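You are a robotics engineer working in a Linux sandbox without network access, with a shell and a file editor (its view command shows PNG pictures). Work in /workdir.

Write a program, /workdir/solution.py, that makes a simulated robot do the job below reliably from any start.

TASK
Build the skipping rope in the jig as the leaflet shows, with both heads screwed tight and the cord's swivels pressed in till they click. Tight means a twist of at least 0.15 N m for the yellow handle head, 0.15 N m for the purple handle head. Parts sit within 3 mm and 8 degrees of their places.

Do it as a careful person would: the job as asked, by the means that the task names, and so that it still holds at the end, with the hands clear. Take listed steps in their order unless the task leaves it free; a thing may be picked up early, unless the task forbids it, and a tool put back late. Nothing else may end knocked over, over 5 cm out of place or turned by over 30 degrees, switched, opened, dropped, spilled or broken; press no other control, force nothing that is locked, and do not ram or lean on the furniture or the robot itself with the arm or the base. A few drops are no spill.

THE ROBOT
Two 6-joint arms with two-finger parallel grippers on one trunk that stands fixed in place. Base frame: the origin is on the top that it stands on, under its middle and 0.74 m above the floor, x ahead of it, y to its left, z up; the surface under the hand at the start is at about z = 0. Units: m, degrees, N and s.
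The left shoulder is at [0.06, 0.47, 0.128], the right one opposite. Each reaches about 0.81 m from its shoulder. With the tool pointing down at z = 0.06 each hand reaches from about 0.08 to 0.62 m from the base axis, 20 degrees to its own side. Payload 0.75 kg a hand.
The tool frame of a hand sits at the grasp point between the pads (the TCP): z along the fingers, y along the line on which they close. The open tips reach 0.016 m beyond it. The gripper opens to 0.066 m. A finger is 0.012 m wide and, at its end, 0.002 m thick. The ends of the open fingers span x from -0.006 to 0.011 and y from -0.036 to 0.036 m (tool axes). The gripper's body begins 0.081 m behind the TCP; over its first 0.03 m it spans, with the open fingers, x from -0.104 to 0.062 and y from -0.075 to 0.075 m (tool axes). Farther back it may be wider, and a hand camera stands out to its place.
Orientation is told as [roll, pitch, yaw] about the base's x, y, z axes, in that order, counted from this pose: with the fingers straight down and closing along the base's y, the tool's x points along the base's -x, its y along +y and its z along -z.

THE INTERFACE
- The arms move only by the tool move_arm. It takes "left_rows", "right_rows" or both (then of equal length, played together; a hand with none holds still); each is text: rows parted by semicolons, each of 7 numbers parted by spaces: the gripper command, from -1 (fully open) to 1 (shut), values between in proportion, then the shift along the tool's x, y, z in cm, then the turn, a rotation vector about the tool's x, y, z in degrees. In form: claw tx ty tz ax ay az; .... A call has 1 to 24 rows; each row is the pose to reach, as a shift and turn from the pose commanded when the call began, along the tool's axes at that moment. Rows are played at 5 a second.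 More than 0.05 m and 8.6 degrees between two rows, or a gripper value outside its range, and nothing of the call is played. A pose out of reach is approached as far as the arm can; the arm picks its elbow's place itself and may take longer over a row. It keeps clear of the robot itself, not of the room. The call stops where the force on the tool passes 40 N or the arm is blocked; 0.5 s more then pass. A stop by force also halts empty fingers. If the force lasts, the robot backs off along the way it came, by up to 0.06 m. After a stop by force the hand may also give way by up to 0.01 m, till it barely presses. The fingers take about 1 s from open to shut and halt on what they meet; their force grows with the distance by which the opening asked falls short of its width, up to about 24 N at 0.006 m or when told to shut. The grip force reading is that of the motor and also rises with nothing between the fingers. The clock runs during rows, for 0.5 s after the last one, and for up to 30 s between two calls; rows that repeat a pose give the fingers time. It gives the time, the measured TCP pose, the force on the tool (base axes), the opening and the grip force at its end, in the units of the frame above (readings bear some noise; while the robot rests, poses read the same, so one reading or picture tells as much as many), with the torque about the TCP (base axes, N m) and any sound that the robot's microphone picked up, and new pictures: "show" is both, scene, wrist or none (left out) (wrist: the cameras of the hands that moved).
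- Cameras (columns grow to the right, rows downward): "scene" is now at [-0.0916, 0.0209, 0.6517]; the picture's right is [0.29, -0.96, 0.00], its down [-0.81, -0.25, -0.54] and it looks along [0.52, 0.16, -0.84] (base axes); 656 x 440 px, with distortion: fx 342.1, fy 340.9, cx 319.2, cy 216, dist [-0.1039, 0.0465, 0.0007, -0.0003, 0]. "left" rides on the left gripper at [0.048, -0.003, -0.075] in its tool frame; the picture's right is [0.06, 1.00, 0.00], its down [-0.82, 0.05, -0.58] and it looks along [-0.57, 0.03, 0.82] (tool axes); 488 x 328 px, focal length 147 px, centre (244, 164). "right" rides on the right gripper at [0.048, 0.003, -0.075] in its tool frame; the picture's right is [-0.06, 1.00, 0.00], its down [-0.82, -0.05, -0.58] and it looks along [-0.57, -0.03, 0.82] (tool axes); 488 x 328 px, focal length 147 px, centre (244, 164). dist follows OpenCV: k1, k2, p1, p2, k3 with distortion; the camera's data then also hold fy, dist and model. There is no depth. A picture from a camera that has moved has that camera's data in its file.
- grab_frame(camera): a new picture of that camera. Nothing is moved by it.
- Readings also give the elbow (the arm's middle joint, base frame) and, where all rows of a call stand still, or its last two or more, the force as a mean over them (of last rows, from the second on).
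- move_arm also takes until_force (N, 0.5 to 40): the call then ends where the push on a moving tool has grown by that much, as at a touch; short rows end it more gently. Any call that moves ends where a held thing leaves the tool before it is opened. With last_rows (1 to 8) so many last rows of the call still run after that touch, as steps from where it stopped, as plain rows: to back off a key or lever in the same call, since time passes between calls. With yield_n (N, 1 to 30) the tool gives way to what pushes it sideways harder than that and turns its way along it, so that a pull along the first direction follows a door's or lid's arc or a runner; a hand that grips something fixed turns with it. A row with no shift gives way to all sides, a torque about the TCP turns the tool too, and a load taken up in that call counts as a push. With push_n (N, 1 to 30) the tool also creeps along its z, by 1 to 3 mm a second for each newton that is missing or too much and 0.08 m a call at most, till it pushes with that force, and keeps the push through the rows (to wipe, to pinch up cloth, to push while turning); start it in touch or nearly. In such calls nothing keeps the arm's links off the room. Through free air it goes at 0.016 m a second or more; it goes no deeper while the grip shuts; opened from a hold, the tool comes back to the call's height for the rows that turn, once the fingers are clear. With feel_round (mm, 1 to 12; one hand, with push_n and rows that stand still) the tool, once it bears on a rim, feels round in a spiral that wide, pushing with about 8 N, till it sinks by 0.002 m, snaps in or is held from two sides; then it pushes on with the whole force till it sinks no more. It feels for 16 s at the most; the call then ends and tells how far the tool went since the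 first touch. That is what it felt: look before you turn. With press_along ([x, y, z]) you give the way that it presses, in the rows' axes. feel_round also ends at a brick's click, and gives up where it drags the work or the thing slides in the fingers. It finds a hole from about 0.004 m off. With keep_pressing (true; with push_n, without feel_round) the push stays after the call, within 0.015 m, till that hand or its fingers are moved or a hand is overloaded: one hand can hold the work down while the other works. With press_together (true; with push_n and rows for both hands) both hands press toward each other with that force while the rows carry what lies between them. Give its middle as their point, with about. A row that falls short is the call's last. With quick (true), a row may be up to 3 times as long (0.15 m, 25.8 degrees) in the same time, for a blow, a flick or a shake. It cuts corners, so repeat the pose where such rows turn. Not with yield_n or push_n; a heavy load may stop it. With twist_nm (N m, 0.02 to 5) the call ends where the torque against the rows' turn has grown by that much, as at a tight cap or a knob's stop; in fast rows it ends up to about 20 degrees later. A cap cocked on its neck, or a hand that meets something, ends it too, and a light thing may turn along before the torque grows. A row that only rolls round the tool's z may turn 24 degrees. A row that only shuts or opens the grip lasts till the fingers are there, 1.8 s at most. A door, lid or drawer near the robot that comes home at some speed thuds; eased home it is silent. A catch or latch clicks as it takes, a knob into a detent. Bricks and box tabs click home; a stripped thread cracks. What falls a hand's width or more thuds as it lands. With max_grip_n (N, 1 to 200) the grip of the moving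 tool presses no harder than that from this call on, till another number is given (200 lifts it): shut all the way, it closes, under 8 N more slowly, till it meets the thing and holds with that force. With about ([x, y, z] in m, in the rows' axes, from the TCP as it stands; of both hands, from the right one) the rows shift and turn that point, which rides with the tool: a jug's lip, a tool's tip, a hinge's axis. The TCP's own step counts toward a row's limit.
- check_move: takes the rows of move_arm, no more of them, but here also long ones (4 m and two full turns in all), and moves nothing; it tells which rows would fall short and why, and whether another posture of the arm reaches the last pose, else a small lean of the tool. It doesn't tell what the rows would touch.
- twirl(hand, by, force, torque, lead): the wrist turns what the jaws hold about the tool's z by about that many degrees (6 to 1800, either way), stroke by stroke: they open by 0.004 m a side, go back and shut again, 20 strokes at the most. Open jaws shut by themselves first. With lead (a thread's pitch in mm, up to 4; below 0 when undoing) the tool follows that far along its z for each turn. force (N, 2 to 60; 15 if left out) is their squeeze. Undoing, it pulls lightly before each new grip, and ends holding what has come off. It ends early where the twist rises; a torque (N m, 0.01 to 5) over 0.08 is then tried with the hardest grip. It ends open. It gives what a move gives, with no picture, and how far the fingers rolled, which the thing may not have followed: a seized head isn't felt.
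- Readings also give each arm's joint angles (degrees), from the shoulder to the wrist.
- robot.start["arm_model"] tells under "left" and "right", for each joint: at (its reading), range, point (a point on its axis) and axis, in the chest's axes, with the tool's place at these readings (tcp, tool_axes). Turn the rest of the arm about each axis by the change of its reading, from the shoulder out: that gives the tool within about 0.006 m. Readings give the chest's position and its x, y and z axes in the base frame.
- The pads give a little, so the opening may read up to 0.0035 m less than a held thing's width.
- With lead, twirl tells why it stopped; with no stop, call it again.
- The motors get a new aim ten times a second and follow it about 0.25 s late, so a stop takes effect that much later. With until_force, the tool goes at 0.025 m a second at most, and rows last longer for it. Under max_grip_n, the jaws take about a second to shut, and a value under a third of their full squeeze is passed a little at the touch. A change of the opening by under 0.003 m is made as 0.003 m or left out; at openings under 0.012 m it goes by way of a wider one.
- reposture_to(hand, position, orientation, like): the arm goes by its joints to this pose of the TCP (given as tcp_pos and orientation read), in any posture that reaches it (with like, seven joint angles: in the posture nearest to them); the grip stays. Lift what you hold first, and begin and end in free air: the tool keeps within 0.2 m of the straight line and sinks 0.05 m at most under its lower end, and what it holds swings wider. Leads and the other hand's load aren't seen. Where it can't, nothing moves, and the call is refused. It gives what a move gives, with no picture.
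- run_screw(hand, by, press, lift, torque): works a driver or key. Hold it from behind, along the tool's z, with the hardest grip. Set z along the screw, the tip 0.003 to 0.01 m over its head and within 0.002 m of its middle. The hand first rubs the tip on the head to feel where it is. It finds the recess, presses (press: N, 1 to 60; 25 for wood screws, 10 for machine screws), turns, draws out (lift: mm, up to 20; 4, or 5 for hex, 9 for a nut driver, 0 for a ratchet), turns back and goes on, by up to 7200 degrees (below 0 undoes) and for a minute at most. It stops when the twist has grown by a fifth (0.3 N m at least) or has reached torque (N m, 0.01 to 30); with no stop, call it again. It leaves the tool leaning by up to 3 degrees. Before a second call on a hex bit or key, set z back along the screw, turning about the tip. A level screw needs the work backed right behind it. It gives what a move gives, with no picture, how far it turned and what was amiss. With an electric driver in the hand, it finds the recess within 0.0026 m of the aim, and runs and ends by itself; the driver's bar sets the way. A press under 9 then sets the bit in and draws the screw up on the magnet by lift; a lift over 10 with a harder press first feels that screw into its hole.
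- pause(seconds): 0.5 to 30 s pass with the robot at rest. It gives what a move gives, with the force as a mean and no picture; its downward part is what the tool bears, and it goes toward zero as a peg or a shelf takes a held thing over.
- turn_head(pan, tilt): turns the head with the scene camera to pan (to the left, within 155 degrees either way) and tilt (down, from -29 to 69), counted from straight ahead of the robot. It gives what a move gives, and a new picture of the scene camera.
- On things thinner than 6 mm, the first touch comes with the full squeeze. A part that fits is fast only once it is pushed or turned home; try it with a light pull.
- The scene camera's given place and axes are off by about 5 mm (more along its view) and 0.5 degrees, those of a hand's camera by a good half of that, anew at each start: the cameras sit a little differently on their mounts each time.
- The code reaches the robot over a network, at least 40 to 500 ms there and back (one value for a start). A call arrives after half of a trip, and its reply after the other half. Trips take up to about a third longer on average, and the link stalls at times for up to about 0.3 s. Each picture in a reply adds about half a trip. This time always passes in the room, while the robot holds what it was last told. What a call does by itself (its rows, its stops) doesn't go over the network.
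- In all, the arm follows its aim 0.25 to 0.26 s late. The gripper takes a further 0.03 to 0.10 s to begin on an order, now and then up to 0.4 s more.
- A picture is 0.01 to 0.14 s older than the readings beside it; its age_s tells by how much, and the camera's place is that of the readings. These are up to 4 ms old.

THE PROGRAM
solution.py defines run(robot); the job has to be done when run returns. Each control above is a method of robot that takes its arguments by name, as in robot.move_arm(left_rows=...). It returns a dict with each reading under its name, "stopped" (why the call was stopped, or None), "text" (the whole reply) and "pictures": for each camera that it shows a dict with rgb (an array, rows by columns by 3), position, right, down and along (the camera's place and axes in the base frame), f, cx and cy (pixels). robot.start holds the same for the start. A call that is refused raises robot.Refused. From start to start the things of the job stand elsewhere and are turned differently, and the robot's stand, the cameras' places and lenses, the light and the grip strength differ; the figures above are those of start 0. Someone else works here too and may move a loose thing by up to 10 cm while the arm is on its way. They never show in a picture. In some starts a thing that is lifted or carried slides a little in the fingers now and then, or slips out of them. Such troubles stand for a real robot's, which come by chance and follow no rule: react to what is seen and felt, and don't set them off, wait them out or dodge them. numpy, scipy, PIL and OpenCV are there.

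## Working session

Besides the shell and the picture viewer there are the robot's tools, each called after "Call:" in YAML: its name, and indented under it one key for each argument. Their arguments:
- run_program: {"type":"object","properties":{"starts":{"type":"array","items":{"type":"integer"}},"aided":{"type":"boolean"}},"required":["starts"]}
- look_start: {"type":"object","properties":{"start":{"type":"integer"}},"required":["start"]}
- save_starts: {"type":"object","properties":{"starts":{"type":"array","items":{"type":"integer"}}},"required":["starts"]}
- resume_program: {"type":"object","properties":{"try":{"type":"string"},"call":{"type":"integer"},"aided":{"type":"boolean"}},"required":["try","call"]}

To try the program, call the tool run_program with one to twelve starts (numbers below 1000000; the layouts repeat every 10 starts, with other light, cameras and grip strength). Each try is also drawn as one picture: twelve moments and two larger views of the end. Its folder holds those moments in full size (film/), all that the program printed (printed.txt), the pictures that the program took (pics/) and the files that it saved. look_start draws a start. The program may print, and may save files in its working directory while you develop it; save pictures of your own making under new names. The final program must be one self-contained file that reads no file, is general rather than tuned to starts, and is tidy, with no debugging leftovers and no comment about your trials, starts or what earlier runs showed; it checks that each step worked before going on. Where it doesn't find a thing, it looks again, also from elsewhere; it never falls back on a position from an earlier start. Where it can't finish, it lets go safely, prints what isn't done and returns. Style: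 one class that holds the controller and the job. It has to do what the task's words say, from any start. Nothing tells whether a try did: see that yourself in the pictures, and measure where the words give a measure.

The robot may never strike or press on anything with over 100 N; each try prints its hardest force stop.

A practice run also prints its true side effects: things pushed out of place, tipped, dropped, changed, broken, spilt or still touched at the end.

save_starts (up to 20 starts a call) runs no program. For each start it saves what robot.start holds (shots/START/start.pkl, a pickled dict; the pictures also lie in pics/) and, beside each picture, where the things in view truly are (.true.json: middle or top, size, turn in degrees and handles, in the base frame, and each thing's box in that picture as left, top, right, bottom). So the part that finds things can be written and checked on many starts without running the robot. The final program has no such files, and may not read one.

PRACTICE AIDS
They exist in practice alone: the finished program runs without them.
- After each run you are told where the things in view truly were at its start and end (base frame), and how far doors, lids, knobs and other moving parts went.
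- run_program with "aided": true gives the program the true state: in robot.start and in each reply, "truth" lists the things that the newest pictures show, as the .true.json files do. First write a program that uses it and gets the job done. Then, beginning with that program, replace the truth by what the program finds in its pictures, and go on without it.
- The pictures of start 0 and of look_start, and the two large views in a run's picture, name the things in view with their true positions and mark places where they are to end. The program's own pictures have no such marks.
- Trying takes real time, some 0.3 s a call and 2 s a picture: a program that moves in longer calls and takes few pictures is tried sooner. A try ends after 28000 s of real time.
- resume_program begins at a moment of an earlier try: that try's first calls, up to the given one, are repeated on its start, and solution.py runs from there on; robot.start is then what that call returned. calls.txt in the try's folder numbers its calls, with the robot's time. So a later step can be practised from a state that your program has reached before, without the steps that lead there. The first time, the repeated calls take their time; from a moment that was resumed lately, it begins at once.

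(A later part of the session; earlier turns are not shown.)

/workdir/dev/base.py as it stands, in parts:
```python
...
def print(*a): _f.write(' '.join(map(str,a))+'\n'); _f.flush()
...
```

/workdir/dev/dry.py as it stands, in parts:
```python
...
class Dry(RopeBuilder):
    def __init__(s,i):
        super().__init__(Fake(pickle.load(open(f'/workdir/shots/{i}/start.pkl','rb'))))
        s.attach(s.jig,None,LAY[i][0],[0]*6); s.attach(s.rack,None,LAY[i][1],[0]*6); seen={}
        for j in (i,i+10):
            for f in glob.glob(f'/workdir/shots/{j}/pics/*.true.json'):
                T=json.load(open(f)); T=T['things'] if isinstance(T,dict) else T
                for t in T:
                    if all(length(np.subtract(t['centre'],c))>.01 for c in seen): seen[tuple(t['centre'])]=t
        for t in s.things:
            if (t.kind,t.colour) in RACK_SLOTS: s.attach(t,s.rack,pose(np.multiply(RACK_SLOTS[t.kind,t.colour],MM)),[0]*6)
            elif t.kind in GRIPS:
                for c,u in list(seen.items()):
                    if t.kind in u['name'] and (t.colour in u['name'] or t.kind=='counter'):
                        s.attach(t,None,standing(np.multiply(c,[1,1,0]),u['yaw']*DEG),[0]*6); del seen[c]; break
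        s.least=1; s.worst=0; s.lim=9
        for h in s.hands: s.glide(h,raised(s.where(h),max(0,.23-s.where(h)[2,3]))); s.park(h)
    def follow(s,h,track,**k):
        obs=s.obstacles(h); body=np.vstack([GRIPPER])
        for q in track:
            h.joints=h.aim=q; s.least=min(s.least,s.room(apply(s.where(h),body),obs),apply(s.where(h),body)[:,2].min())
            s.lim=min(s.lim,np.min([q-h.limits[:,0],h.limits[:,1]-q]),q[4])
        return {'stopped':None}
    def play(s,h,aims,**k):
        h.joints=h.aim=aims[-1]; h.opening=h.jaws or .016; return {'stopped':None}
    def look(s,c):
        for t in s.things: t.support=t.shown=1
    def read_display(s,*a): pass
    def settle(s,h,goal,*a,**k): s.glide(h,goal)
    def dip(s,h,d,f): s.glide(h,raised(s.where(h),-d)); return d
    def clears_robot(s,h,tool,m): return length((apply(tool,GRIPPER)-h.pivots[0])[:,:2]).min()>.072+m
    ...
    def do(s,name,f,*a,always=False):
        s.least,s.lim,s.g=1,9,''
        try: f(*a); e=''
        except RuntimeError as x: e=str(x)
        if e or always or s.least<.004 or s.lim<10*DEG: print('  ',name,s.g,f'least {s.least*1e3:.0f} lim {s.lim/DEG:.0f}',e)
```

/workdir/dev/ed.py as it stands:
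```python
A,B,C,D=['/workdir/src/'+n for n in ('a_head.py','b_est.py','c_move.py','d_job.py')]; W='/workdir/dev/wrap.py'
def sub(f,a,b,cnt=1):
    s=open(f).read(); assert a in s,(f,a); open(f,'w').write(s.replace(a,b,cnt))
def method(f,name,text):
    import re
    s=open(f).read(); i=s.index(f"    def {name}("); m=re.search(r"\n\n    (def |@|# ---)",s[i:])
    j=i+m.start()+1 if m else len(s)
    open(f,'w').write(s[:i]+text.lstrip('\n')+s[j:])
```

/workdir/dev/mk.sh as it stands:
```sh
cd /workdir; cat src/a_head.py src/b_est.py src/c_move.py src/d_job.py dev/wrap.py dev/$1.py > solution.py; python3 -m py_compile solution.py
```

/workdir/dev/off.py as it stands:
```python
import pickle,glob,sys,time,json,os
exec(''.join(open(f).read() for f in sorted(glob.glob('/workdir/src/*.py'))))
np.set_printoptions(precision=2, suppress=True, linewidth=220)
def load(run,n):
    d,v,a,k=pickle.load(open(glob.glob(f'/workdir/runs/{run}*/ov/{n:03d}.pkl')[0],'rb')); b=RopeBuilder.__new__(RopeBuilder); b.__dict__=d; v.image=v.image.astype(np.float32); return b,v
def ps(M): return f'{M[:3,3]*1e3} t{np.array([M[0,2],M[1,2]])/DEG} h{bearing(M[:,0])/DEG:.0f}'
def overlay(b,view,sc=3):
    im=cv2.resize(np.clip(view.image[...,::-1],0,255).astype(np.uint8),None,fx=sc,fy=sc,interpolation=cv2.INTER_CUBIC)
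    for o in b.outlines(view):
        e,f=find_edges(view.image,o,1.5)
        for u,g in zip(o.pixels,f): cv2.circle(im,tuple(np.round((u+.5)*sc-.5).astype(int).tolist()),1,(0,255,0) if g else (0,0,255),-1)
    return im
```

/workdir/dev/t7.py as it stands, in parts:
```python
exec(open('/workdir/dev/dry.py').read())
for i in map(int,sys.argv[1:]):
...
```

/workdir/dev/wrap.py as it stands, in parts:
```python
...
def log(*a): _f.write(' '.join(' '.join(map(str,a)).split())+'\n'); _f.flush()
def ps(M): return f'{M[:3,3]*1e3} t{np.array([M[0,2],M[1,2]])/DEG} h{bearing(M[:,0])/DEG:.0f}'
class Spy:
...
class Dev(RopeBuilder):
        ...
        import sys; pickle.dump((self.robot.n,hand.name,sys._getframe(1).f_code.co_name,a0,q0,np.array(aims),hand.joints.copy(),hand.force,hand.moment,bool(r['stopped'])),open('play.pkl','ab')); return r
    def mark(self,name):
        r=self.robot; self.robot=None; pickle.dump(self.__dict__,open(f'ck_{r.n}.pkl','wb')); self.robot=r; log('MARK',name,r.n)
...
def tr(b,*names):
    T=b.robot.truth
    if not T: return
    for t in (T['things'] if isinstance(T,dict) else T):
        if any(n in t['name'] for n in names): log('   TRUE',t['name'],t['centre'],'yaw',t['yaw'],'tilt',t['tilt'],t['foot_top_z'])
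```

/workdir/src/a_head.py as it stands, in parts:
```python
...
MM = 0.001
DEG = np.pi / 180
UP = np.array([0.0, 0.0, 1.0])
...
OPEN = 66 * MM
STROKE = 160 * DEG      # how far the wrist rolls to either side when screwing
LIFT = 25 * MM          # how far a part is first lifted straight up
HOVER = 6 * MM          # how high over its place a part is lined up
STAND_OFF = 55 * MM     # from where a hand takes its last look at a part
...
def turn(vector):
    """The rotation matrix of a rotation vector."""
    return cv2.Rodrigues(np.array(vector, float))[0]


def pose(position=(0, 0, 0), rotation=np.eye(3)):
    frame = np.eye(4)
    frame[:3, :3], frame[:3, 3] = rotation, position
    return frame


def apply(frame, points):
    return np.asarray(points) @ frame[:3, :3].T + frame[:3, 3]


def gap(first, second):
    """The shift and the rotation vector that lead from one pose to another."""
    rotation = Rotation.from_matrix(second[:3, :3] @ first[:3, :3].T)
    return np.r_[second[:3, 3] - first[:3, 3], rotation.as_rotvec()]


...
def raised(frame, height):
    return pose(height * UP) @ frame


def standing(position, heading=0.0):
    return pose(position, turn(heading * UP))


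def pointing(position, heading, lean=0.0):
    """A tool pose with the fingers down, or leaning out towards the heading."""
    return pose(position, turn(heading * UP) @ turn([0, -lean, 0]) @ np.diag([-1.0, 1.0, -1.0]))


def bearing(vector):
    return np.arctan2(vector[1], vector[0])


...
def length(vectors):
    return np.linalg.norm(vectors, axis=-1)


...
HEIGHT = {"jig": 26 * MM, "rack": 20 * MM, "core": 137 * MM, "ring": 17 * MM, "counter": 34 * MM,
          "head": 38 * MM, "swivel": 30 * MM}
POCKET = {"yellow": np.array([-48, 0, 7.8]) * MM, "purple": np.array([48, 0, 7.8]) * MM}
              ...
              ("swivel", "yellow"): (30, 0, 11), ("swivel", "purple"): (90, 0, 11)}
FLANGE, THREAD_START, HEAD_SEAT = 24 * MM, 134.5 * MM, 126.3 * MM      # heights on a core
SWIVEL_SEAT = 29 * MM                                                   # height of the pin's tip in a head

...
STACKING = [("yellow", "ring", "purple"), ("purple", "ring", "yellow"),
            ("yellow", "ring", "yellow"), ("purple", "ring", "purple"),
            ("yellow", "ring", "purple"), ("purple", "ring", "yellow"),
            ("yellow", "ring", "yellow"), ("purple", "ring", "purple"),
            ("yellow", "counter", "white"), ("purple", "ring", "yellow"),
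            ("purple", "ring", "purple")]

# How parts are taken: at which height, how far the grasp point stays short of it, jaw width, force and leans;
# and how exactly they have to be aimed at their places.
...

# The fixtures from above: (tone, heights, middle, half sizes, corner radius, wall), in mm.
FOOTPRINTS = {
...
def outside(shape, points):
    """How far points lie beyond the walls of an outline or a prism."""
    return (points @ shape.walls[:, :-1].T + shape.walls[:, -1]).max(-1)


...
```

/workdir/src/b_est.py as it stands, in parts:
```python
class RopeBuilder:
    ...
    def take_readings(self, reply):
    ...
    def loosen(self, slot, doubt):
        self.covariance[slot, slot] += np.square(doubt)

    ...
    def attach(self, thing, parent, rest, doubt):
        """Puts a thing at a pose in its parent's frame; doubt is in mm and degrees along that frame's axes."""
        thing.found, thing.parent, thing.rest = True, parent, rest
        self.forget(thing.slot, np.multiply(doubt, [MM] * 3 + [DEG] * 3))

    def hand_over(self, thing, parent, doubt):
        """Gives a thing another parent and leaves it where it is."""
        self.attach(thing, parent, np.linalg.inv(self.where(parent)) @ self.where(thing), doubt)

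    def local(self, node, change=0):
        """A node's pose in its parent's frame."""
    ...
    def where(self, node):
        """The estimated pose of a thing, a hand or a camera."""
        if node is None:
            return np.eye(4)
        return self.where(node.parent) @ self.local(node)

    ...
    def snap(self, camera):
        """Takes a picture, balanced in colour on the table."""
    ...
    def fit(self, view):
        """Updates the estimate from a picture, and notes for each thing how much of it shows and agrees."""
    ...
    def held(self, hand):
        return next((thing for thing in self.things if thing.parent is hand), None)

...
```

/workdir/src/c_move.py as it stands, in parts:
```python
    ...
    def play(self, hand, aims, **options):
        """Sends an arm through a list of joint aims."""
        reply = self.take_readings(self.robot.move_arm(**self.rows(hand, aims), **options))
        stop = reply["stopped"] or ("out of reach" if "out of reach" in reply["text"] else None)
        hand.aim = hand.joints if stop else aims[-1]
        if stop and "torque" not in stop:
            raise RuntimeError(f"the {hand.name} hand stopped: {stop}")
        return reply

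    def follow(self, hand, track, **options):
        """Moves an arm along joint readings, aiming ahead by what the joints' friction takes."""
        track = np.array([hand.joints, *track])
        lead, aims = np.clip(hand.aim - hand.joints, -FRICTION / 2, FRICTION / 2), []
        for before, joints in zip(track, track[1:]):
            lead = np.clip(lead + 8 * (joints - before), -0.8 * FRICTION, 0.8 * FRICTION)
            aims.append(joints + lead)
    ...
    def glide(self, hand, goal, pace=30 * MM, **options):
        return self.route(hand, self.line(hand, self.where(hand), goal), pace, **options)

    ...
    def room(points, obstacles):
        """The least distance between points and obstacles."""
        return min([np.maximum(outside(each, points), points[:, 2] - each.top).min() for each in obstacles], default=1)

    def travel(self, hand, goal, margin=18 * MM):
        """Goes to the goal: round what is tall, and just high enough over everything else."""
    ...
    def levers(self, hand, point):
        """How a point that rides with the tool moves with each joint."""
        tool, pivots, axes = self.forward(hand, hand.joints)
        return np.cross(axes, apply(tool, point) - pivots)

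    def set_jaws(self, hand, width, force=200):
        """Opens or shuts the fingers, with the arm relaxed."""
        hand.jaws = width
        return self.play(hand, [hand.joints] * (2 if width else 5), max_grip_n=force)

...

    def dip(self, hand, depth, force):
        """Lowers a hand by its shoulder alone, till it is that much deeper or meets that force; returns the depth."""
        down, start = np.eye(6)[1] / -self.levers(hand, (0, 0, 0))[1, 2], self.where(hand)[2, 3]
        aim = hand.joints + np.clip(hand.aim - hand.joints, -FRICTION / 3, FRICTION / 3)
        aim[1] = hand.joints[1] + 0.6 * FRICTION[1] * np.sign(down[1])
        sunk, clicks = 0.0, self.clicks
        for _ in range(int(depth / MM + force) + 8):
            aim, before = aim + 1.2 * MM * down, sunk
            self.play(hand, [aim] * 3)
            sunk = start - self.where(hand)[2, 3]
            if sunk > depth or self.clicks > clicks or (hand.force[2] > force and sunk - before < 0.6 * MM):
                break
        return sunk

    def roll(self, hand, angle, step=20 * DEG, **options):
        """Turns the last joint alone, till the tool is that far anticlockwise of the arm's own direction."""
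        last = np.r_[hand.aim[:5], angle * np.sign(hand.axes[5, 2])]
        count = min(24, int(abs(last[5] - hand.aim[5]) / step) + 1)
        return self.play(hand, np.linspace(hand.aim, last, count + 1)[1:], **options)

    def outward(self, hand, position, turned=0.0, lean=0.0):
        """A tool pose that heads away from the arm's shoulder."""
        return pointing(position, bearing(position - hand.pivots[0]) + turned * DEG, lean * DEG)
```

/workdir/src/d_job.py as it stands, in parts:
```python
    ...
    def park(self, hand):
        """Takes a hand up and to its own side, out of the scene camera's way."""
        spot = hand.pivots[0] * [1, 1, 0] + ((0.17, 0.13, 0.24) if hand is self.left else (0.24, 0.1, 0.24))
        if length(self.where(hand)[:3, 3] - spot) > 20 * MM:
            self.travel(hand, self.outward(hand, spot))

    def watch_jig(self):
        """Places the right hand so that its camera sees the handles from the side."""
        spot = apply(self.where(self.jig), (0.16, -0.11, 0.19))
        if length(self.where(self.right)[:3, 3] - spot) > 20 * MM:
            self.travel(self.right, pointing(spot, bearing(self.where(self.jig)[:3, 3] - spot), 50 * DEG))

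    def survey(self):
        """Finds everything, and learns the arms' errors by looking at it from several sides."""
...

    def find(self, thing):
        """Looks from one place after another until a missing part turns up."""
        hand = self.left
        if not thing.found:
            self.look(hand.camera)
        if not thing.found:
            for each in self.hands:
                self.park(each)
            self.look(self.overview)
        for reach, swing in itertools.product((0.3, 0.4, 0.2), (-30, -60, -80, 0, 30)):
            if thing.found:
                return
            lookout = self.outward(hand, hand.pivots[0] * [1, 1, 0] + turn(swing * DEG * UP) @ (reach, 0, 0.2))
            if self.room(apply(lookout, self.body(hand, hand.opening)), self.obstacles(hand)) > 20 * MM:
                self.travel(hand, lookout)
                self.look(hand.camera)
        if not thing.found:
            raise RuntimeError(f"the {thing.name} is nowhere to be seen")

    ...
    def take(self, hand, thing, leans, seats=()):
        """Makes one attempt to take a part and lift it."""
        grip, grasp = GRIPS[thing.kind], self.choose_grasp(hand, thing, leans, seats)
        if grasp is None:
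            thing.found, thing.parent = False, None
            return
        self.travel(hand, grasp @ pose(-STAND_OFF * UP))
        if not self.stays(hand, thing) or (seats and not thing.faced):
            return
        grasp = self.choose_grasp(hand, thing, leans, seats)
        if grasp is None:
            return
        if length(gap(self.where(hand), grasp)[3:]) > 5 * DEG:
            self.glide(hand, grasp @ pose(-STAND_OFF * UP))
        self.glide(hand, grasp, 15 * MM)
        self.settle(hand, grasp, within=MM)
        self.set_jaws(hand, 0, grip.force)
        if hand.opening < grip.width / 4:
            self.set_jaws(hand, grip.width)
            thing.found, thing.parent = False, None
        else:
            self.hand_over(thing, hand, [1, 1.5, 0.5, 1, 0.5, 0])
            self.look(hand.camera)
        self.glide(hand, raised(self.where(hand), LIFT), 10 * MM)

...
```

```bash
cd /workdir && python3 - <<'EOF'
exec(open('/workdir/dev/ed.py').read())
sub('/workdir/dev/dry.py','s.glide(h,raised(s.where(h),max(0,.23-s.where(h)[2,3]))); s.park(h)','s.glide(h,pose(.1*(h.pivots[0]-s.where(h)[:3,3]))@s.where(h)); s.park(h)')
sub('/workdir/dev/dry.py',"            s.lim=min(","            if getattr(s,'v',0) and (s.room(apply(s.where(h),body),obs)<.003 or min(q[2],q[4])<15*DEG): print('     ',ps(s.where(h)),np.degrees(q).round(),[round(o.top*1e3) for o in obs if s.room(apply(s.where(h),body),[o])<.003])\n            s.lim=min(")
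EOF
cat > dev/t8.py <<'EOF'
exec(open('/workdir/dev/dry.py').read())
b=Dry(5); b.v=1
for c in ('purple','yellow'): b.do(c,b.set_core,c)
for c in POCKET: b.attach(b.heads[c],b.cores[c],pose(HEAD_SEAT*UP),[0]*6)
b.park(b.left)
b.do('sw',b.press_swivel,'yellow')
EOF
python3 dev/t8.py | awk 'NR%2==0'
```

```text
      [332.76 182.83 113.8 ] t[ 5.27 29.9 ] h-100 [ 57.  25.  83. -21.  96. 139.] [145]
      [332.58 183.11 110.55] t[ 5.27 29.9 ] h-100 [ 57.  25.  83. -21.  96. 139.] [145]
      [332.2  183.7  104.05] t[ 5.27 29.9 ] h-100 [ 57.  25.  84. -21.  95. 140.] [133, 145]
      [332.  184.  100.8] t[ 5.27 29.9 ] h-100 [ 57.  26.  84. -21.  94. 140.] [133, 145]
   yellow l lean32 turn-5 st0.4 room44 least -3 lim 17 
```

```bash
cd /workdir && python3 - <<'EOF'
exec(open('/workdir/dev/ed.py').read())
s=open(D).read(); i=s.index("    def find(self, thing)")
open(D,'w').write(s[:i]+'''    def find(self, hand, thing):
        """Looks from one place after another until a missing part turns up."""
        if not thing.found:
            self.look(hand.camera)
        if not thing.found:
            for each in self.hands:
                self.park(each)
            self.look(self.overview)
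        inward = -np.sign(hand.pivots[0, 1])
        for reach, swing in itertools.product((0.3, 0.42, 0.2), (30, 55, 80, 0, -30)):
            if thing.found:
                return
            spot = hand.pivots[0] * [1, 1, 0] + turn(inward * swing * DEG * UP) @ (reach, 0, 0.2)
            if self.cost(hand, self.outward(hand, spot), self.body(hand, OPEN), self.obstacles(hand)) < 3:
                self.travel(hand, self.outward(hand, spot))
                self.look(hand.camera)
        if not thing.found:
            raise RuntimeError(f"the {thing.name} is nowhere to be seen")

    def stays(self, hand, thing):
        """Looks at a part and tells whether it still is where it was."""
        before = self.where(thing)
        self.loosen(thing.slot[:2], 0.5 * MM)
        view = self.look(hand.camera)
        if thing.support < 0.3 and thing.shown > 0.3:
            thing.found, thing.parent = False, None
        if thing.found and thing.kind == "counter":
            self.read_display(view, thing)
        return thing.found and length(gap(before, self.where(thing))[:3]) < 5 * MM

    def face_display(self, hand, counter):
        """Looks at the counter from one side after another till its display is seen."""
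        for turned in (0, 70, -70, 140, -140):
            lookout = self.outward(hand, apply(self.where(counter), 85 * MM * UP), turned) @ pose((50 * MM, 0, 0))
            cost = self.cost(hand, lookout, self.body(hand, hand.opening), self.obstacles(hand))
            if cost < 4 and self.clears_robot(hand, lookout, 8 * MM):
                self.travel(hand, lookout)
                if not self.stays(hand, counter) or counter.faced:
                    return

    def is_seen(self, hand, thing):
        """Whether a hand's camera, or else the other's, shows a part where it is thought to be."""
        for each in sorted(self.hands, key=lambda each: each is not hand):
            before = self.state.copy(), self.covariance.copy()
            self.fit(self.snap(each.camera))
            if thing.shown > 0.1 and thing.support > 0.55:
                return True
            self.state, self.covariance = before
        return False

    # ---------------------------------------------------------------- handling

    def choose_grasp(self, hand, thing, leans, seats=()):
        """The tool pose on a part that leaves most room around the hand and also suits one of its seats, or None."""
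        grip, place = GRIPS[thing.kind], self.where(thing)
        body, obstacles = self.body(hand, grip.width), self.obstacles(hand, thing, thing.parent)
        options = []
        for lean, heading in itertools.product(leans, grip.headings if seats else ALL_ROUND):
            tool = place @ pointing(grip.height * UP, heading * DEG, lean * DEG)
            short = max(grip.short, (apply(tool, body)[:, 2].min() - 2 * MM) / min(tool[2, 2], -0.5))
            if tool[2, 2] > -0.5 or short > 13 * MM:
                continue
            tool = tool @ pose(-short * UP)
            cost = self.cost(hand, tool, body, obstacles)
            if cost < np.inf and seats:
                cost += min(self.cost(hand, seat @ np.linalg.inv(place) @ tool, body, obstacles) for seat in seats)
                cost += ((heading - 90) / 42) ** 6 * (grip.headings != ALL_ROUND)
            if cost < np.inf:
                options.append((cost + abs(lean) / 60 + 50 * tool[2, 1] ** 2, tool))
        for _, tool in sorted(options, key=lambda option: option[0]):
            if self.clears_robot(hand, tool @ pose(-STAND_OFF * UP), 8 * MM) and self.clears_robot(hand, tool, 3 * MM):
                return tool
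        return None

    def grasp(self, hand, thing, leans, seats=()):
        """Makes one attempt to take hold of a part; returns whether the hand has it."""
        grip, tool = GRIPS[thing.kind], self.choose_grasp(hand, thing, leans, seats)
        if tool is None:
            raise RuntimeError(f"there is no way to take hold of the {thing.name}")
        self.travel(hand, tool @ pose(-STAND_OFF * UP))
        if not self.stays(hand, thing) or (seats and not thing.faced):
            return False
        tool = self.choose_grasp(hand, thing, leans, seats)
        if tool is None:
            return False
        if length(gap(self.where(hand), tool)[3:]) > 5 * DEG:
            self.travel(hand, tool @ pose(-STAND_OFF * UP))
        self.glide(hand, tool, 15 * MM)
        self.settle(hand, tool)
        self.set_jaws(hand, 0, grip.force)
        if hand.opening < grip.width / 4:
            self.set_jaws(hand, grip.width)
            self.back_off(hand)
            thing.found, thing.parent = False, None
            return False
        self.hand_over(thing, hand, [1, 1.5, 0.5, 1, 0.5, 0])
        self.look(hand.camera)
        return True

    def fetch(self, hand, thing, seats=()):
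        """Takes a part and lifts it; one that lies, or stands awkwardly, is first stood on a free spot."""
        grip = GRIPS[thing.kind]
        for _ in range(8):
            if thing.parent is hand:
                return
            self.set_jaws(hand, grip.width)
            self.find(hand, thing)
            awkward = self.choose_grasp(hand, thing, grip.leans, seats if thing.faced else ()) is None
            if not awkward and not thing.faced:
                self.face_display(hand, thing)
            elif self.grasp(hand, thing, *(((0, -12, -24, 50), ()) if awkward else (grip.leans, seats))):
                self.glide(hand, raised(self.where(hand), LIFT), 10 * MM)
                if awkward:
                    self.put_down(hand, thing)
        raise RuntimeError(f"the {thing.name} could not be picked up")

    def put_down(self, hand, thing):
        """Stands a held part on the freest spot of the table."""
        body, obstacles = self.body(hand, GRIPS[thing.kind].width), self.obstacles(hand)
        inward = -np.sign(hand.pivots[0, 1])
        spots = [hand.pivots[0] * [1, 1, 0] + turn(inward * swing * DEG * UP) @ (reach * MM, 0, 0)
                 for reach in range(220, 440, 30) for swing in range(-20, 60, 10)]
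        tools = [self.at_ease(hand, thing, pose(spot)) @ np.linalg.inv(self.local(thing)) for spot in spots]
        tools = [raised(tool, MM - apply(tool, body)[:, 2].min()) for tool in tools]
        tool = min(tools, key=lambda tool: self.cost(hand, tool, body, obstacles, 30 * MM))
        self.travel(hand, raised(tool, LIFT))
        self.glide(hand, tool, 8 * MM)
        place = self.where(thing)
        self.let_go(hand, thing, None, standing(place[:3, 3] * [1, 1, 0], bearing(place[:, 0])), [3, 3, 0, 0, 0, 0])
        self.back_off(hand)

    def at_ease(self, hand, thing, place, turned=0.0):
        """A place for a held round part, turned about its axis so that the hand heads outward."""
        heading = bearing(self.outward(hand, place[:3, 3], turned)[:, 1]) - bearing(self.local(thing)[1])
        return place @ standing((0, 0, 0), heading - bearing(place[:, 0]))

    def hover(self, hand, thing, mouth, other):
        """Holds a part over the pose that mouth() gives, exactly on the arc along which a dip will lower it."""
        within = GRIPS[thing.kind].aim
        for visit in range(5):
            view = self.look(hand.camera)
            if thing.kind == "counter":
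                self.read_display(view, thing)
            if not visit or within < MM:
                self.look(other)
            point = self.local(thing)[:3, 3]
            arc = self.levers(hand, point)[1] / self.levers(hand, point)[1, 2]
            error = gap(self.where(thing), mouth())[:3] + HOVER * arc
            if visit and length(error - error[2] * arc) < within and abs(error[2]) < 3 * MM:
                return
            goal = pose(HOVER * arc) @ mouth() @ np.linalg.inv(self.local(thing))
            if length(error) > 5 * MM or length(gap(self.where(hand), goal)[3:]) > 3 * DEG:
                self.glide(hand, goal, 8 * MM)
            self.settle(hand, goal, point, 0.7 * within, 2.5 * MM)

    def enter(self, hand, thing, mouth, other, lower):
        """Brings a part over the pose that mouth() gives and calls lower(), which tells whether it has gone in.

        If it has caught on the rim, it is tried again a little to one side."""
        self.travel(hand, raised(mouth(), 2 * HOVER) @ np.linalg.inv(self.local(thing)))
        for offset in [(0, 0), (0, 0), (1.2, 0), (-1.2, 0), (0, 1.2), (0, -1.2)]:
            self.hover(hand, thing, lambda: mouth() @ pose(np.r_[offset, 0] * MM), other)
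            if lower(gap(mouth(), self.where(thing))[2]):
                return
            self.glide(hand, raised(self.where(hand), HOVER), 8 * MM)
        raise RuntimeError(f"the {thing.name} does not go into place")

    def let_go(self, hand, thing, parent, rest, doubt):
        self.attach(thing, parent, rest, doubt)
        self.set_jaws(hand, GRIPS[thing.kind].width)

    def back_off(self, hand):
        self.glide(hand, self.where(hand) @ pose(-STAND_OFF * UP))

    # ------------------------------------------------------------------- steps

    def set_core(self, hand, core, jig, rest):
        if core.parent is jig:
            return
        rests = [rest @ standing((0, 0, 0), quarter * 90 * DEG) for quarter in range(4)]
        self.fetch(hand, core, [self.where(jig) @ rest for rest in rests])
        body, obstacles, hold = self.body(hand, OPEN), self.obstacles(hand, jig), np.linalg.inv(self.local(core))
        rest = min(rests, key=lambda rest: self.cost(hand, self.where(jig) @ rest @ hold, body, obstacles))
        self.enter(hand, core, lambda: self.where(jig) @ raised(rest, HEIGHT["jig"] - rest[2, 3]), self.overview,
                   lambda above: self.dip(hand, above + 7 * MM, 8) > above + 4 * MM)
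        self.glide(hand, self.where(jig) @ raised(rest, -MM) @ np.linalg.inv(self.local(core)), 5 * MM)
        self.let_go(hand, core, jig, rest, [0.4, 0.4, 0.3, 0.2, 0.2, 0])
        self.back_off(hand)

    def stack(self, hand, thing, core, rest):
        def seat(height):
            place = self.where(core) @ raised(rest, height - rest[2, 3])
            return place if thing.kind == "counter" else self.at_ease(hand, thing, place)

        if thing.parent is core:
            return
        self.fetch(hand, thing, [seat(HEIGHT["core"])] if thing.kind == "counter" else [])
        self.watch_jig()
        self.enter(hand, thing, lambda: seat(HEIGHT["core"]), self.right.camera,
                   lambda above: self.dip(hand, above + 5 * MM, 4) > above + 2.5 * MM)
        lowest = max(rest[2, 3] + 2 * MM, HEIGHT["core"] - 68 * MM - self.local(thing)[2, 3])
        self.glide(hand, seat(lowest) @ np.linalg.inv(self.local(thing)), 8 * MM)
        self.let_go(hand, thing, core, rest, [0.6, 0.6, 0.5, 0, 0, 0])

    def screw_head(self, hand, head, core, rest):
        def start_thread(above):
            rim = self.where(hand)[2, 3] - above
            self.dip(hand, above + 4 * MM, 4)
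            self.roll(hand, -STROKE, 14 * DEG, twist_nm=0.12)
            self.dip(hand, 3 * MM, 4)
            return self.where(hand)[2, 3] < rim - 2.2 * MM

        def mouth():
            return self.at_ease(hand, head, self.where(core) @ pose(HEIGHT["core"] * UP), STROKE / DEG)

        if head.parent is not core:
            self.fetch(hand, head)
            self.watch_jig()
            self.enter(hand, head, mouth, self.right.camera, start_thread)
        for _ in range(8):
            self.let_go(hand, head, core, rest, [0.2, 0.2, 0.3, 0.3, 0.3, 0])
            tool = self.outward(hand, apply(self.where(head), 30 * MM * UP), STROKE / DEG)
            if length(gap(self.where(hand), tool)[:3]) > 8 * MM:
                self.travel(hand, tool)
            self.roll(hand, STROKE)
            self.settle(hand, tool, slack=3 * MM)
            self.set_jaws(hand, 0)
            if self.roll(hand, -STROKE, 14 * DEG, twist_nm=0.12)["stopped"] and self.tighten(hand):
                self.set_jaws(hand, GRIPS["head"].width)
                return
        raise RuntimeError(f"the {head.name} does not get tight")

    def tighten(self, hand):
        """Rolls on in small steps till the wrist twice reads the full twist; returns whether it has."""
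        twists = [0]
        while len(twists) < 20 and abs(hand.aim[5]) < 171 * DEG and min(twists[-2:]) < TWIST:
            self.play(hand, [hand.aim - 2.5 * DEG * np.sign(hand.axes[5, 2]) * np.eye(6)[5]] * 3)
            twists.append(hand.moment[2])
        return min(twists[-2:]) >= TWIST

    def press_swivel(self, hand, swivel, head, rest):
        def mouth():
            return self.where(head) @ raised(rest, HEIGHT["head"] - rest[2, 3])

        clicks = self.clicks
        self.park(self.right if hand is self.left else self.left)
        if swivel.parent is head:
            self.set_jaws(hand, GRIPS["swivel"].width)
            self.grasp(hand, swivel, GRIPS["swivel"].leans, [mouth()])
        else:
            self.fetch(hand, swivel, [mouth()])
            if hand is self.left:       # the cord has to pass behind the other handle
                for along in (0.1, -0.03):
                    self.travel(hand, self.where(self.jig) @ pose((along, 0.06, 0.19)) @ np.linalg.inv(self.local(swivel)))
            self.enter(hand, swivel, mouth, self.overview,
                       lambda above: self.dip(hand, above + 5 * MM, 4) > above + 2.5 * MM or self.clicks > clicks)
        if self.clicks == clicks and swivel.parent is hand:
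            self.dip(hand, 12 * MM, 28)
        if self.clicks == clicks:
            raise RuntimeError(f"the {swivel.name} has not clicked")
        self.let_go(hand, swivel, head, rest, [0.3, 0.3, 0.5, 0.5, 0.5, 0])
        self.back_off(hand)

    # --------------------------------------------------------------------- job

    def recover(self, hand, thing, base, rest):
        """After a setback: a part that is in its mouth is let go there, and one that has slipped is sought."""
        if thing.parent is not hand:
            self.set_jaws(hand, GRIPS[thing.kind].width)
            return
        spot = apply(np.linalg.inv(self.where(base)), self.where(thing)[:3, 3])
        aside = length(spot[:2] - rest[:2, 3])
        self.take_readings(self.robot.pause(seconds=2))
        if not self.has_grip(hand) or (aside < 3 * MM and spot[2] < HEIGHT[base.kind]):
            self.let_go(hand, thing, base, rest, [0.5, 0.5, 5, 0.5, 0.5, 0])
            if aside > 20 * MM or not self.is_seen(hand, thing):
                thing.found, thing.parent, thing.tumbled = False, None, True

    def install(self, action, hand, thing, base, position):
        """Carries out one step of the leaflet, till the part is seen in its place, square with the jig."""
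        rest = standing(position, bearing(self.where(self.jig)[:, 0]) - bearing(self.where(base)[:, 0]))
        for tries_left in reversed(range(5)):
            try:
                action(hand, thing, base, rest)
                if not self.is_seen(hand, thing):
                    raise RuntimeError(f"the {thing.name} is not seen in its place")
                return
            except (RuntimeError, self.robot.Refused):
                if not tries_left:
                    raise
                self.recover(hand, thing, base, rest)

    def steps(self):
        """The arguments of install for each step of the leaflet."""
        for colour in ("purple", "yellow"):
            yield self.set_core, self.left, self.cores[colour], self.jig, POCKET[colour]
        for colour, kind, tint in STACKING:
            core = self.cores[colour]
            level = FLANGE + sum(HEIGHT[thing.kind] for thing in self.things if thing.parent is core)
            choice = [thing for thing in self.things if thing.name == f"{tint} {kind}" and thing.parent is None]
            thing = min(choice, key=lambda each: length(gap(self.where(each), self.where(core))[:3]) if each.found else 9)
            yield self.stack, self.left, thing, core, level * UP
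        for colour in POCKET:
            yield self.screw_head, self.left, self.heads[colour], self.cores[colour], HEAD_SEAT * UP
        for colour, hand in zip(POCKET, self.hands):
            yield self.press_swivel, hand, self.swivels[colour], self.heads[colour], SWIVEL_SEAT * UP

    def withdraw(self, hand):
        """Sets down what a hand still holds, and takes it clear of the work."""
        try:
            if self.held(hand):
                self.put_down(hand, self.held(hand))
            self.park(hand)
        except (RuntimeError, self.robot.Refused) as trouble:
            print(f"The {hand.name} hand could not be parked: {trouble}")

    def build(self):
        left_over = [thing for thing in self.things if thing.kind in GRIPS]
        try:
            self.survey()
            for step in self.steps():
                self.install(*step)
                left_over = [thing for thing in left_over if thing is not step[2]]
            print("The skipping rope is built.")
        except (RuntimeError, self.robot.Refused) as trouble:
            print(f"Stopped, as {trouble}. Not fitted: {', '.join(thing.name for thing in left_over)}.")
        for hand in sorted(self.hands, key=lambda hand: bool(self.held(hand))):
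            self.withdraw(hand)
''')
s=open(A).read(); i=s.index("# How parts are taken"); j=s.index("# The fixtures from above")
open(A,'w').write(s[:i]+'''# How parts are taken: at which height, how far the grasp point stays short of it, the jaws' width and force,
# the tool's leans and headings on the part in degrees, and how exactly the part has to be aimed at its place.
ALL_ROUND = range(0, 360, 10)
GRIPS = {
    "core": Record(height=97 * MM, short=0, width=44 * MM, force=200,
                   leans=(32, 40), headings=ALL_ROUND, aim=0.9 * MM),
    "ring": Record(height=8.5 * MM, short=10 * MM, width=44 * MM, force=5,
                   leans=(0, -12, 12, -24), headings=ALL_ROUND, aim=1.2 * MM),
    "counter": Record(height=17 * MM, short=4 * MM, width=48 * MM, force=200,
                      leans=(0,), headings=range(60, 121, 10), aim=1.1 * MM),
    "head": Record(height=19 * MM, short=4 * MM, width=46 * MM, force=200,
                   leans=(0,), headings=ALL_ROUND, aim=0.8 * MM),
    "swivel": Record(height=22 * MM, short=10 * MM, width=30 * MM, force=200,
                     leans=(20, 30, 40, 48, 55), headings=range(42, 139, 8), aim=0.6 * MM),
}

'''+s[j:])
sub(A,"HOVER = ","TWIST = 0.28            # N m at the wrist: the 0.15 asked for, the joint's friction, and some to spare\nHOVER = ")
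sub(A,"FLANGE, THREAD_START, HEAD_SEAT = 24 * MM, 134.5 * MM, 126.3 * MM      # heights on a core\nSWIVEL_SEAT = 29 * MM                                                   #","FLANGE, HEAD_SEAT = 24 * MM, 126.3 * MM     # heights on a core\nSWIVEL_SEAT = 29 * MM                       #")
sub(C,'''    def dip(self''','''    def cost(self, hand, tool, body, obstacles, wanted=9 * MM):
        """How awkward and crowded a tool pose is, with the way there and the lift after; infinite if it will not do."""
        near = [each for each in obstacles if outside(each, tool[:3, 3]) < 0.12 + each.top]
        room = min(self.room(apply(tool, body - back * UP), near) for back in (0, STAND_OFF / 2, STAND_OFF))
        if room < -MM:
            return np.inf
        strain = max(self.strain(hand, raised(tool, lift)) for lift in (0, LIFT))
        return strain + 5 * max(0, 1 - room / wanted) ** 2

    def dip(self''')
sub(C,'''            raise RuntimeError(f"the {hand.name} hand stopped: {stop}")
        return reply
''','''            raise RuntimeError(f"the {hand.name} hand stopped: {stop}")
        if self.held(hand) and not self.has_grip(hand):
            raise RuntimeError(f"the {self.held(hand).name} has slipped out of the fingers")
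        return reply

    @staticmethod
    def has_grip(hand):
        return hand.opening > 10 * MM
''')
sub(D,"if hand.opening < grip.width / 4:","if not self.has_grip(hand):")
sub(W,"    def mark(",'''    def install(self,action,hand,thing,base,position):
        log('STEP',self.robot.n,thing.name,'on',base.name)
        def act(*a):
            try: action(*a)
            except Exception as e: log('SETBACK',self.robot.n,str(e)[:150],[f.name for f in traceback.extract_tb(e.__traceback__)][1:]); raise
        super().install(act,hand,thing,base,position); self.mark('done')
    def is_seen(self,hand,thing):
        r=super().is_seen(hand,thing); log(' seen' if r else ' UNSEEN',self.robot.n,thing.name,round(thing.support,2),round(thing.shown,2),ps(self.local(thing)))
        if thing.kind!='ring': tr(self,thing.kind)
        return r
    def tighten(self,hand):
        n,q=self.robot.n,hand.joints[5]; r=super().tighten(hand); log(' tighten',r,self.robot.n-n,f'{q/DEG:.0f} to {hand.joints[5]/DEG:.0f}',hand.moment.tolist()); return r
    def mark(''')
sub('/workdir/dev/dry.py',"    def read_display(","    def is_seen(s,*a): return True\n    def tighten(s,h): return True\n    def roll(s,*a,**k): super().roll(*a,**k); return {'stopped':bool(k)}\n    def read_display(")
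sub('/workdir/dev/dry.py',"    def dip(s,h,d,f): ","    def dip(s,h,d,f): s.clicks+=1; ")
EOF
cat > dev/t7.py <<'EOF'
exec(open('/workdir/dev/dry.py').read())
for i in map(int,sys.argv[1:]):
    b=Dry(i); print(i)
    for a,h,t,base,p in b.steps():
        rest = standing(p, bearing(b.where(b.jig)[:, 0]) - bearing(b.where(base)[:, 0]))
        b.do(t.name,a,h,t,base,rest,always=t.kind=='swivel'); b.attach(t,base,rest,[0]*6)
    for h in b.hands: b.do('park',b.park,h)
EOF
cat > dev/x7.py <<'EOF'
def run(robot):
    b=Dev(Spy(robot)); b.survey(); b.mark('survey')
    del STACKING[:]
    for s in b.steps(): b.install(*s)
    for h in b.hands: b.withdraw(h)
EOF
sh dev/mk.sh x7
export OMP_NUM_THREADS=1 OPENBLAS_NUM_THREADS=1; (python3 dev/t7.py 0 1 2 3 4 5 6 7 8 9 > /tmp/a.txt 2>&1 &)
```

```text
(no output)
```

Call:
run_program:
  starts: [23,27]
  aided: true

```text
start 23: the program crashed; ended at 702 s after 455 calls; force stops 0; side effects: nr swivel yellow is still touched; picture: runs/019_start23/film.png
truly, at the start (base frame, m): yellow handle core middle [0.289, -0.131, 0.072], turned -94.0 degrees; purple handle core middle [0.294, -0.071, 0.072], turned -94.0 degrees; purple foam ring middle [0.283, 0.486, 0.009], turned -87.0 degrees; yellow foam ring middle [0.361, 0.574, 0.009], turned -87.0 degrees; purple foam ring middle [0.234, 0.233, 0.009], turned -109.0 degrees; yellow foam ring middle [0.276, 0.305, 0.009], turned -66.0 degrees; yellow foam ring middle [0.356, 0.361, 0.009], turned -98.0 degrees; purple foam ring middle [0.238, 0.376, 0.009], turned -76.0 degrees; yellow foam ring middle [0.19, 0.574, 0.009], turned -84.0 degrees; purple foam ring middle [0.339, 0.294, 0.009], turned -101.0 degrees; yellow foam ring middle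 [0.384, 0.466, 0.009], turned -56.0 degrees; purple foam ring middle [0.326, 0.428, 0.009], turned -57.0 degrees; skip counter middle [0.446, 0.398, 0.017], turned -61.0 degrees; yellow handle head middle [0.455, 0.221, 0.019], turned -115.0 degrees; yellow swivel middle [0.285, -0.191, 0.026], turned -94.0 degrees; purple handle head middle [0.451, 0.506, 0.019], turned -64.0 degrees
truly, at the end (base frame, m): yellow handle core middle [0.342, 0.183, 0.077], turned 0.0 degrees; purple handle core middle [0.42, -0.133, 0.016], turned -16.0 degrees; purple foam ring middle [0.283, 0.486, 0.009], turned -87.0 degrees; yellow foam ring middle [0.361, 0.574, 0.009], turned -87.0 degrees; purple foam ring middle [0.234, 0.233, 0.009], turned -109.0 degrees; yellow foam ring middle [0.276, 0.305, 0.009], turned -66.0 degrees; yellow foam ring middle [0.356, 0.361, 0.009], turned -98.0 degrees; purple foam ring middle [0.238, 0.376, 0.009], turned -76.0 degrees; yellow foam ring middle [0.19, 0.574, 0.009], turned -84.0 degrees; purple foam ring middle [0.339, 0.294, 0.009], turned -101.0 degrees; yellow foam ring middle [0.384, 0.466, 0.009], turned -56.0 degrees; purple foam ring middle [0.326, 0.428, 0.009], turned -57.0 degrees; skip counter middle [0.446, 0.398, 0.017], turned -61.0 degrees; yellow handle head middle [0.347, 0.177, 0.153], turned 20.0 degrees; yellow swivel middle [0.349, 0.174, 0.178], turned -98.0 degrees; purple handle head middle [0.399, -0.207, 0.015], turned -16.0 degrees
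Traceback (most recent call last):
  File "solution.py", line 1446, in run
    for s in b.steps(): b.install(*s)
                        ~~~~~~~~~^^^^
  File "solution.py", line 1422, in install
    super().install(act,hand,thing,base,position); self.mark('done')
    ~~~~~~~~~~~~~~~^^^^^^^^^^^^^^^^^^^^^^^^^^^^^^
  File "solution.py", line 1311, in install
    action(hand, thing, base, rest)
    ~~~~~~^^^^^^^^^^^^^^^^^^^^^^^^^
  File "solution.py", line 1420, in act
    try: action(*a)
         ~~~~~~^^^^
  File "solution.py", line 1281, in press_swivel
    self.travel(hand, self.where(self.jig) @ pose((along, 0.06, 0.19)) @ np.linalg.inv(self.local(swivel)))
    ~~~~~~~~~~~^^^^^^^^^^^^^^^^^^^^^^^^^^^^^^^^^^^^^^^^^^^^^^^^^^^^^^^^^^^^^^^^^^^^^^^^^^^^^^^^^^^^^^^^^^^^
  File "solution.py", line 894, in travel
    self.route(hand, leg)
    ~~~~~~~~~~^^^^^^^^^^^
  File "solution.py", line 848, in route
    reply = self.follow(hand, np.transpose(joints), **options)
  File "solution.py", line 817, in follow
    reply = self.play(hand, aims, **options)
  File "solution.py", line 1415, in play
    a0,q0=hand.aim.copy(),hand.joints.copy(); r=super().play(hand,aims,**k)
                                                ~~~~~~~~~~~~^^^^^^^^^^^^^^^
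  File "solution.py", line 797, in play
    reply = self.take_readings(self.robot.move_arm(**self.rows(hand, aims), **options))
                               ~~~~~~~~~~~~~~~~~~~^^^^^^^^^^^^^^^^^^^^^^^^^^^^^^^^^^^^
  File "solution.py", line 1373, in call
    o=getattr(s.r,name)(**k); s.n+=1
Refused: row 1 steps farther than a row can; nothing moved

start 27: the program crashed; ended at 1137 s after 658 calls; force stops 0; side effects: none; picture: runs/019_start27/film.png
truly, at the start (base frame, m): yellow handle core middle [0.168, -0.106, 0.072], turned -96.0 degrees; purple handle core middle [0.174, -0.046, 0.072], turned -96.0 degrees; purple foam ring middle [0.437, 0.519, 0.009], turned -119.0 degrees; yellow foam ring middle [0.383, 0.569, 0.009], turned -107.0 degrees; purple foam ring middle [0.201, 0.267, 0.009], turned -83.0 degrees; yellow foam ring middle [0.265, 0.253, 0.009], turned -64.0 degrees; yellow foam ring middle [0.271, 0.309, 0.009], turned -87.0 degrees; purple foam ring middle [0.181, 0.316, 0.009], turned -93.0 degrees; yellow foam ring middle [0.243, 0.587, 0.009], turned -94.0 degrees; purple foam ring middle [0.331, 0.285, 0.009], turned -87.0 degrees; yellow foam ring middle [0.25, 0.374, 0.009], turned -116.0 degrees; purple foam ring middle [0.186, 0.396, 0.009], turned -69.0 degrees; skip counter middle [0.426, 0.367, 0.017], turned -115.0 degrees; yellow handle head middle [0.434, 0.262, 0.019], turned -114.0 degrees; yellow swivel middle [0.161, -0.165, 0.026], turned -96.0 degrees; purple handle head middle [0.47, 0.465, 0.019], turned -85.0 degrees
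truly, at the end (base frame, m): yellow handle core middle [0.338, 0.188, 0.076], turned -180.0 degrees; purple handle core middle [0.159, 0.179, 0.015], turned -58.0 degrees; purple foam ring middle [0.437, 0.519, 0.009], turned -119.0 degrees; yellow foam ring middle [0.383, 0.569, 0.009], turned -107.0 degrees; purple foam ring middle [0.201, 0.267, 0.009], turned -83.0 degrees; yellow foam ring middle [0.265, 0.253, 0.009], turned -64.0 degrees; yellow foam ring middle [0.271, 0.309, 0.009], turned -87.0 degrees; purple foam ring middle [0.181, 0.316, 0.009], turned -93.0 degrees; yellow foam ring middle [0.243, 0.587, 0.009], turned -94.0 degrees; purple foam ring middle [0.331, 0.285, 0.009], turned -87.0 degrees; yellow foam ring middle [0.25, 0.374, 0.009], turned -116.0 degrees; purple foam ring middle [0.186, 0.396, 0.009], turned -69.0 degrees; skip counter middle [0.426, 0.367, 0.017], turned -115.0 degrees; yellow handle head middle [0.338, 0.188, 0.153], turned 33.0 degrees; yellow swivel middle [0.17, -0.195, 0.029], turned -2.0 degrees; purple handle head middle [0.225, 0.218, 0.015], turned -59.0 degrees
Traceback (most recent call last):
  File "solution.py", line 1446, in run
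    for s in b.steps(): b.install(*s)
                        ~~~~~~~~~^^^^
  File "solution.py", line 1422, in install
    super().install(act,hand,thing,base,position); self.mark('done')
    ~~~~~~~~~~~~~~~^^^^^^^^^^^^^^^^^^^^^^^^^^^^^^
  File "solution.py", line 1311, in install
    action(hand, thing, base, rest)
    ~~~~~~^^^^^^^^^^^^^^^^^^^^^^^^^
  File "solution.py", line 1420, in act
    try: action(*a)
         ~~~~~~^^^^
  File "solution.py", line 1278, in press_swivel
    self.fetch(hand, swivel, [mouth()])
    ~~~~~~~~~~^^^^^^^^^^^^^^^^^^^^^^^^^
  File "solution.py", line 1134, in fetch
    self.find(hand, thing)
    ~~~~~~~~~^^^^^^^^^^^^^
  File "solution.py", line 1045, in find
    raise RuntimeError(f"the {thing.name} is nowhere to be seen")
RuntimeError: the yellow swivel is nowhere to be seen
```

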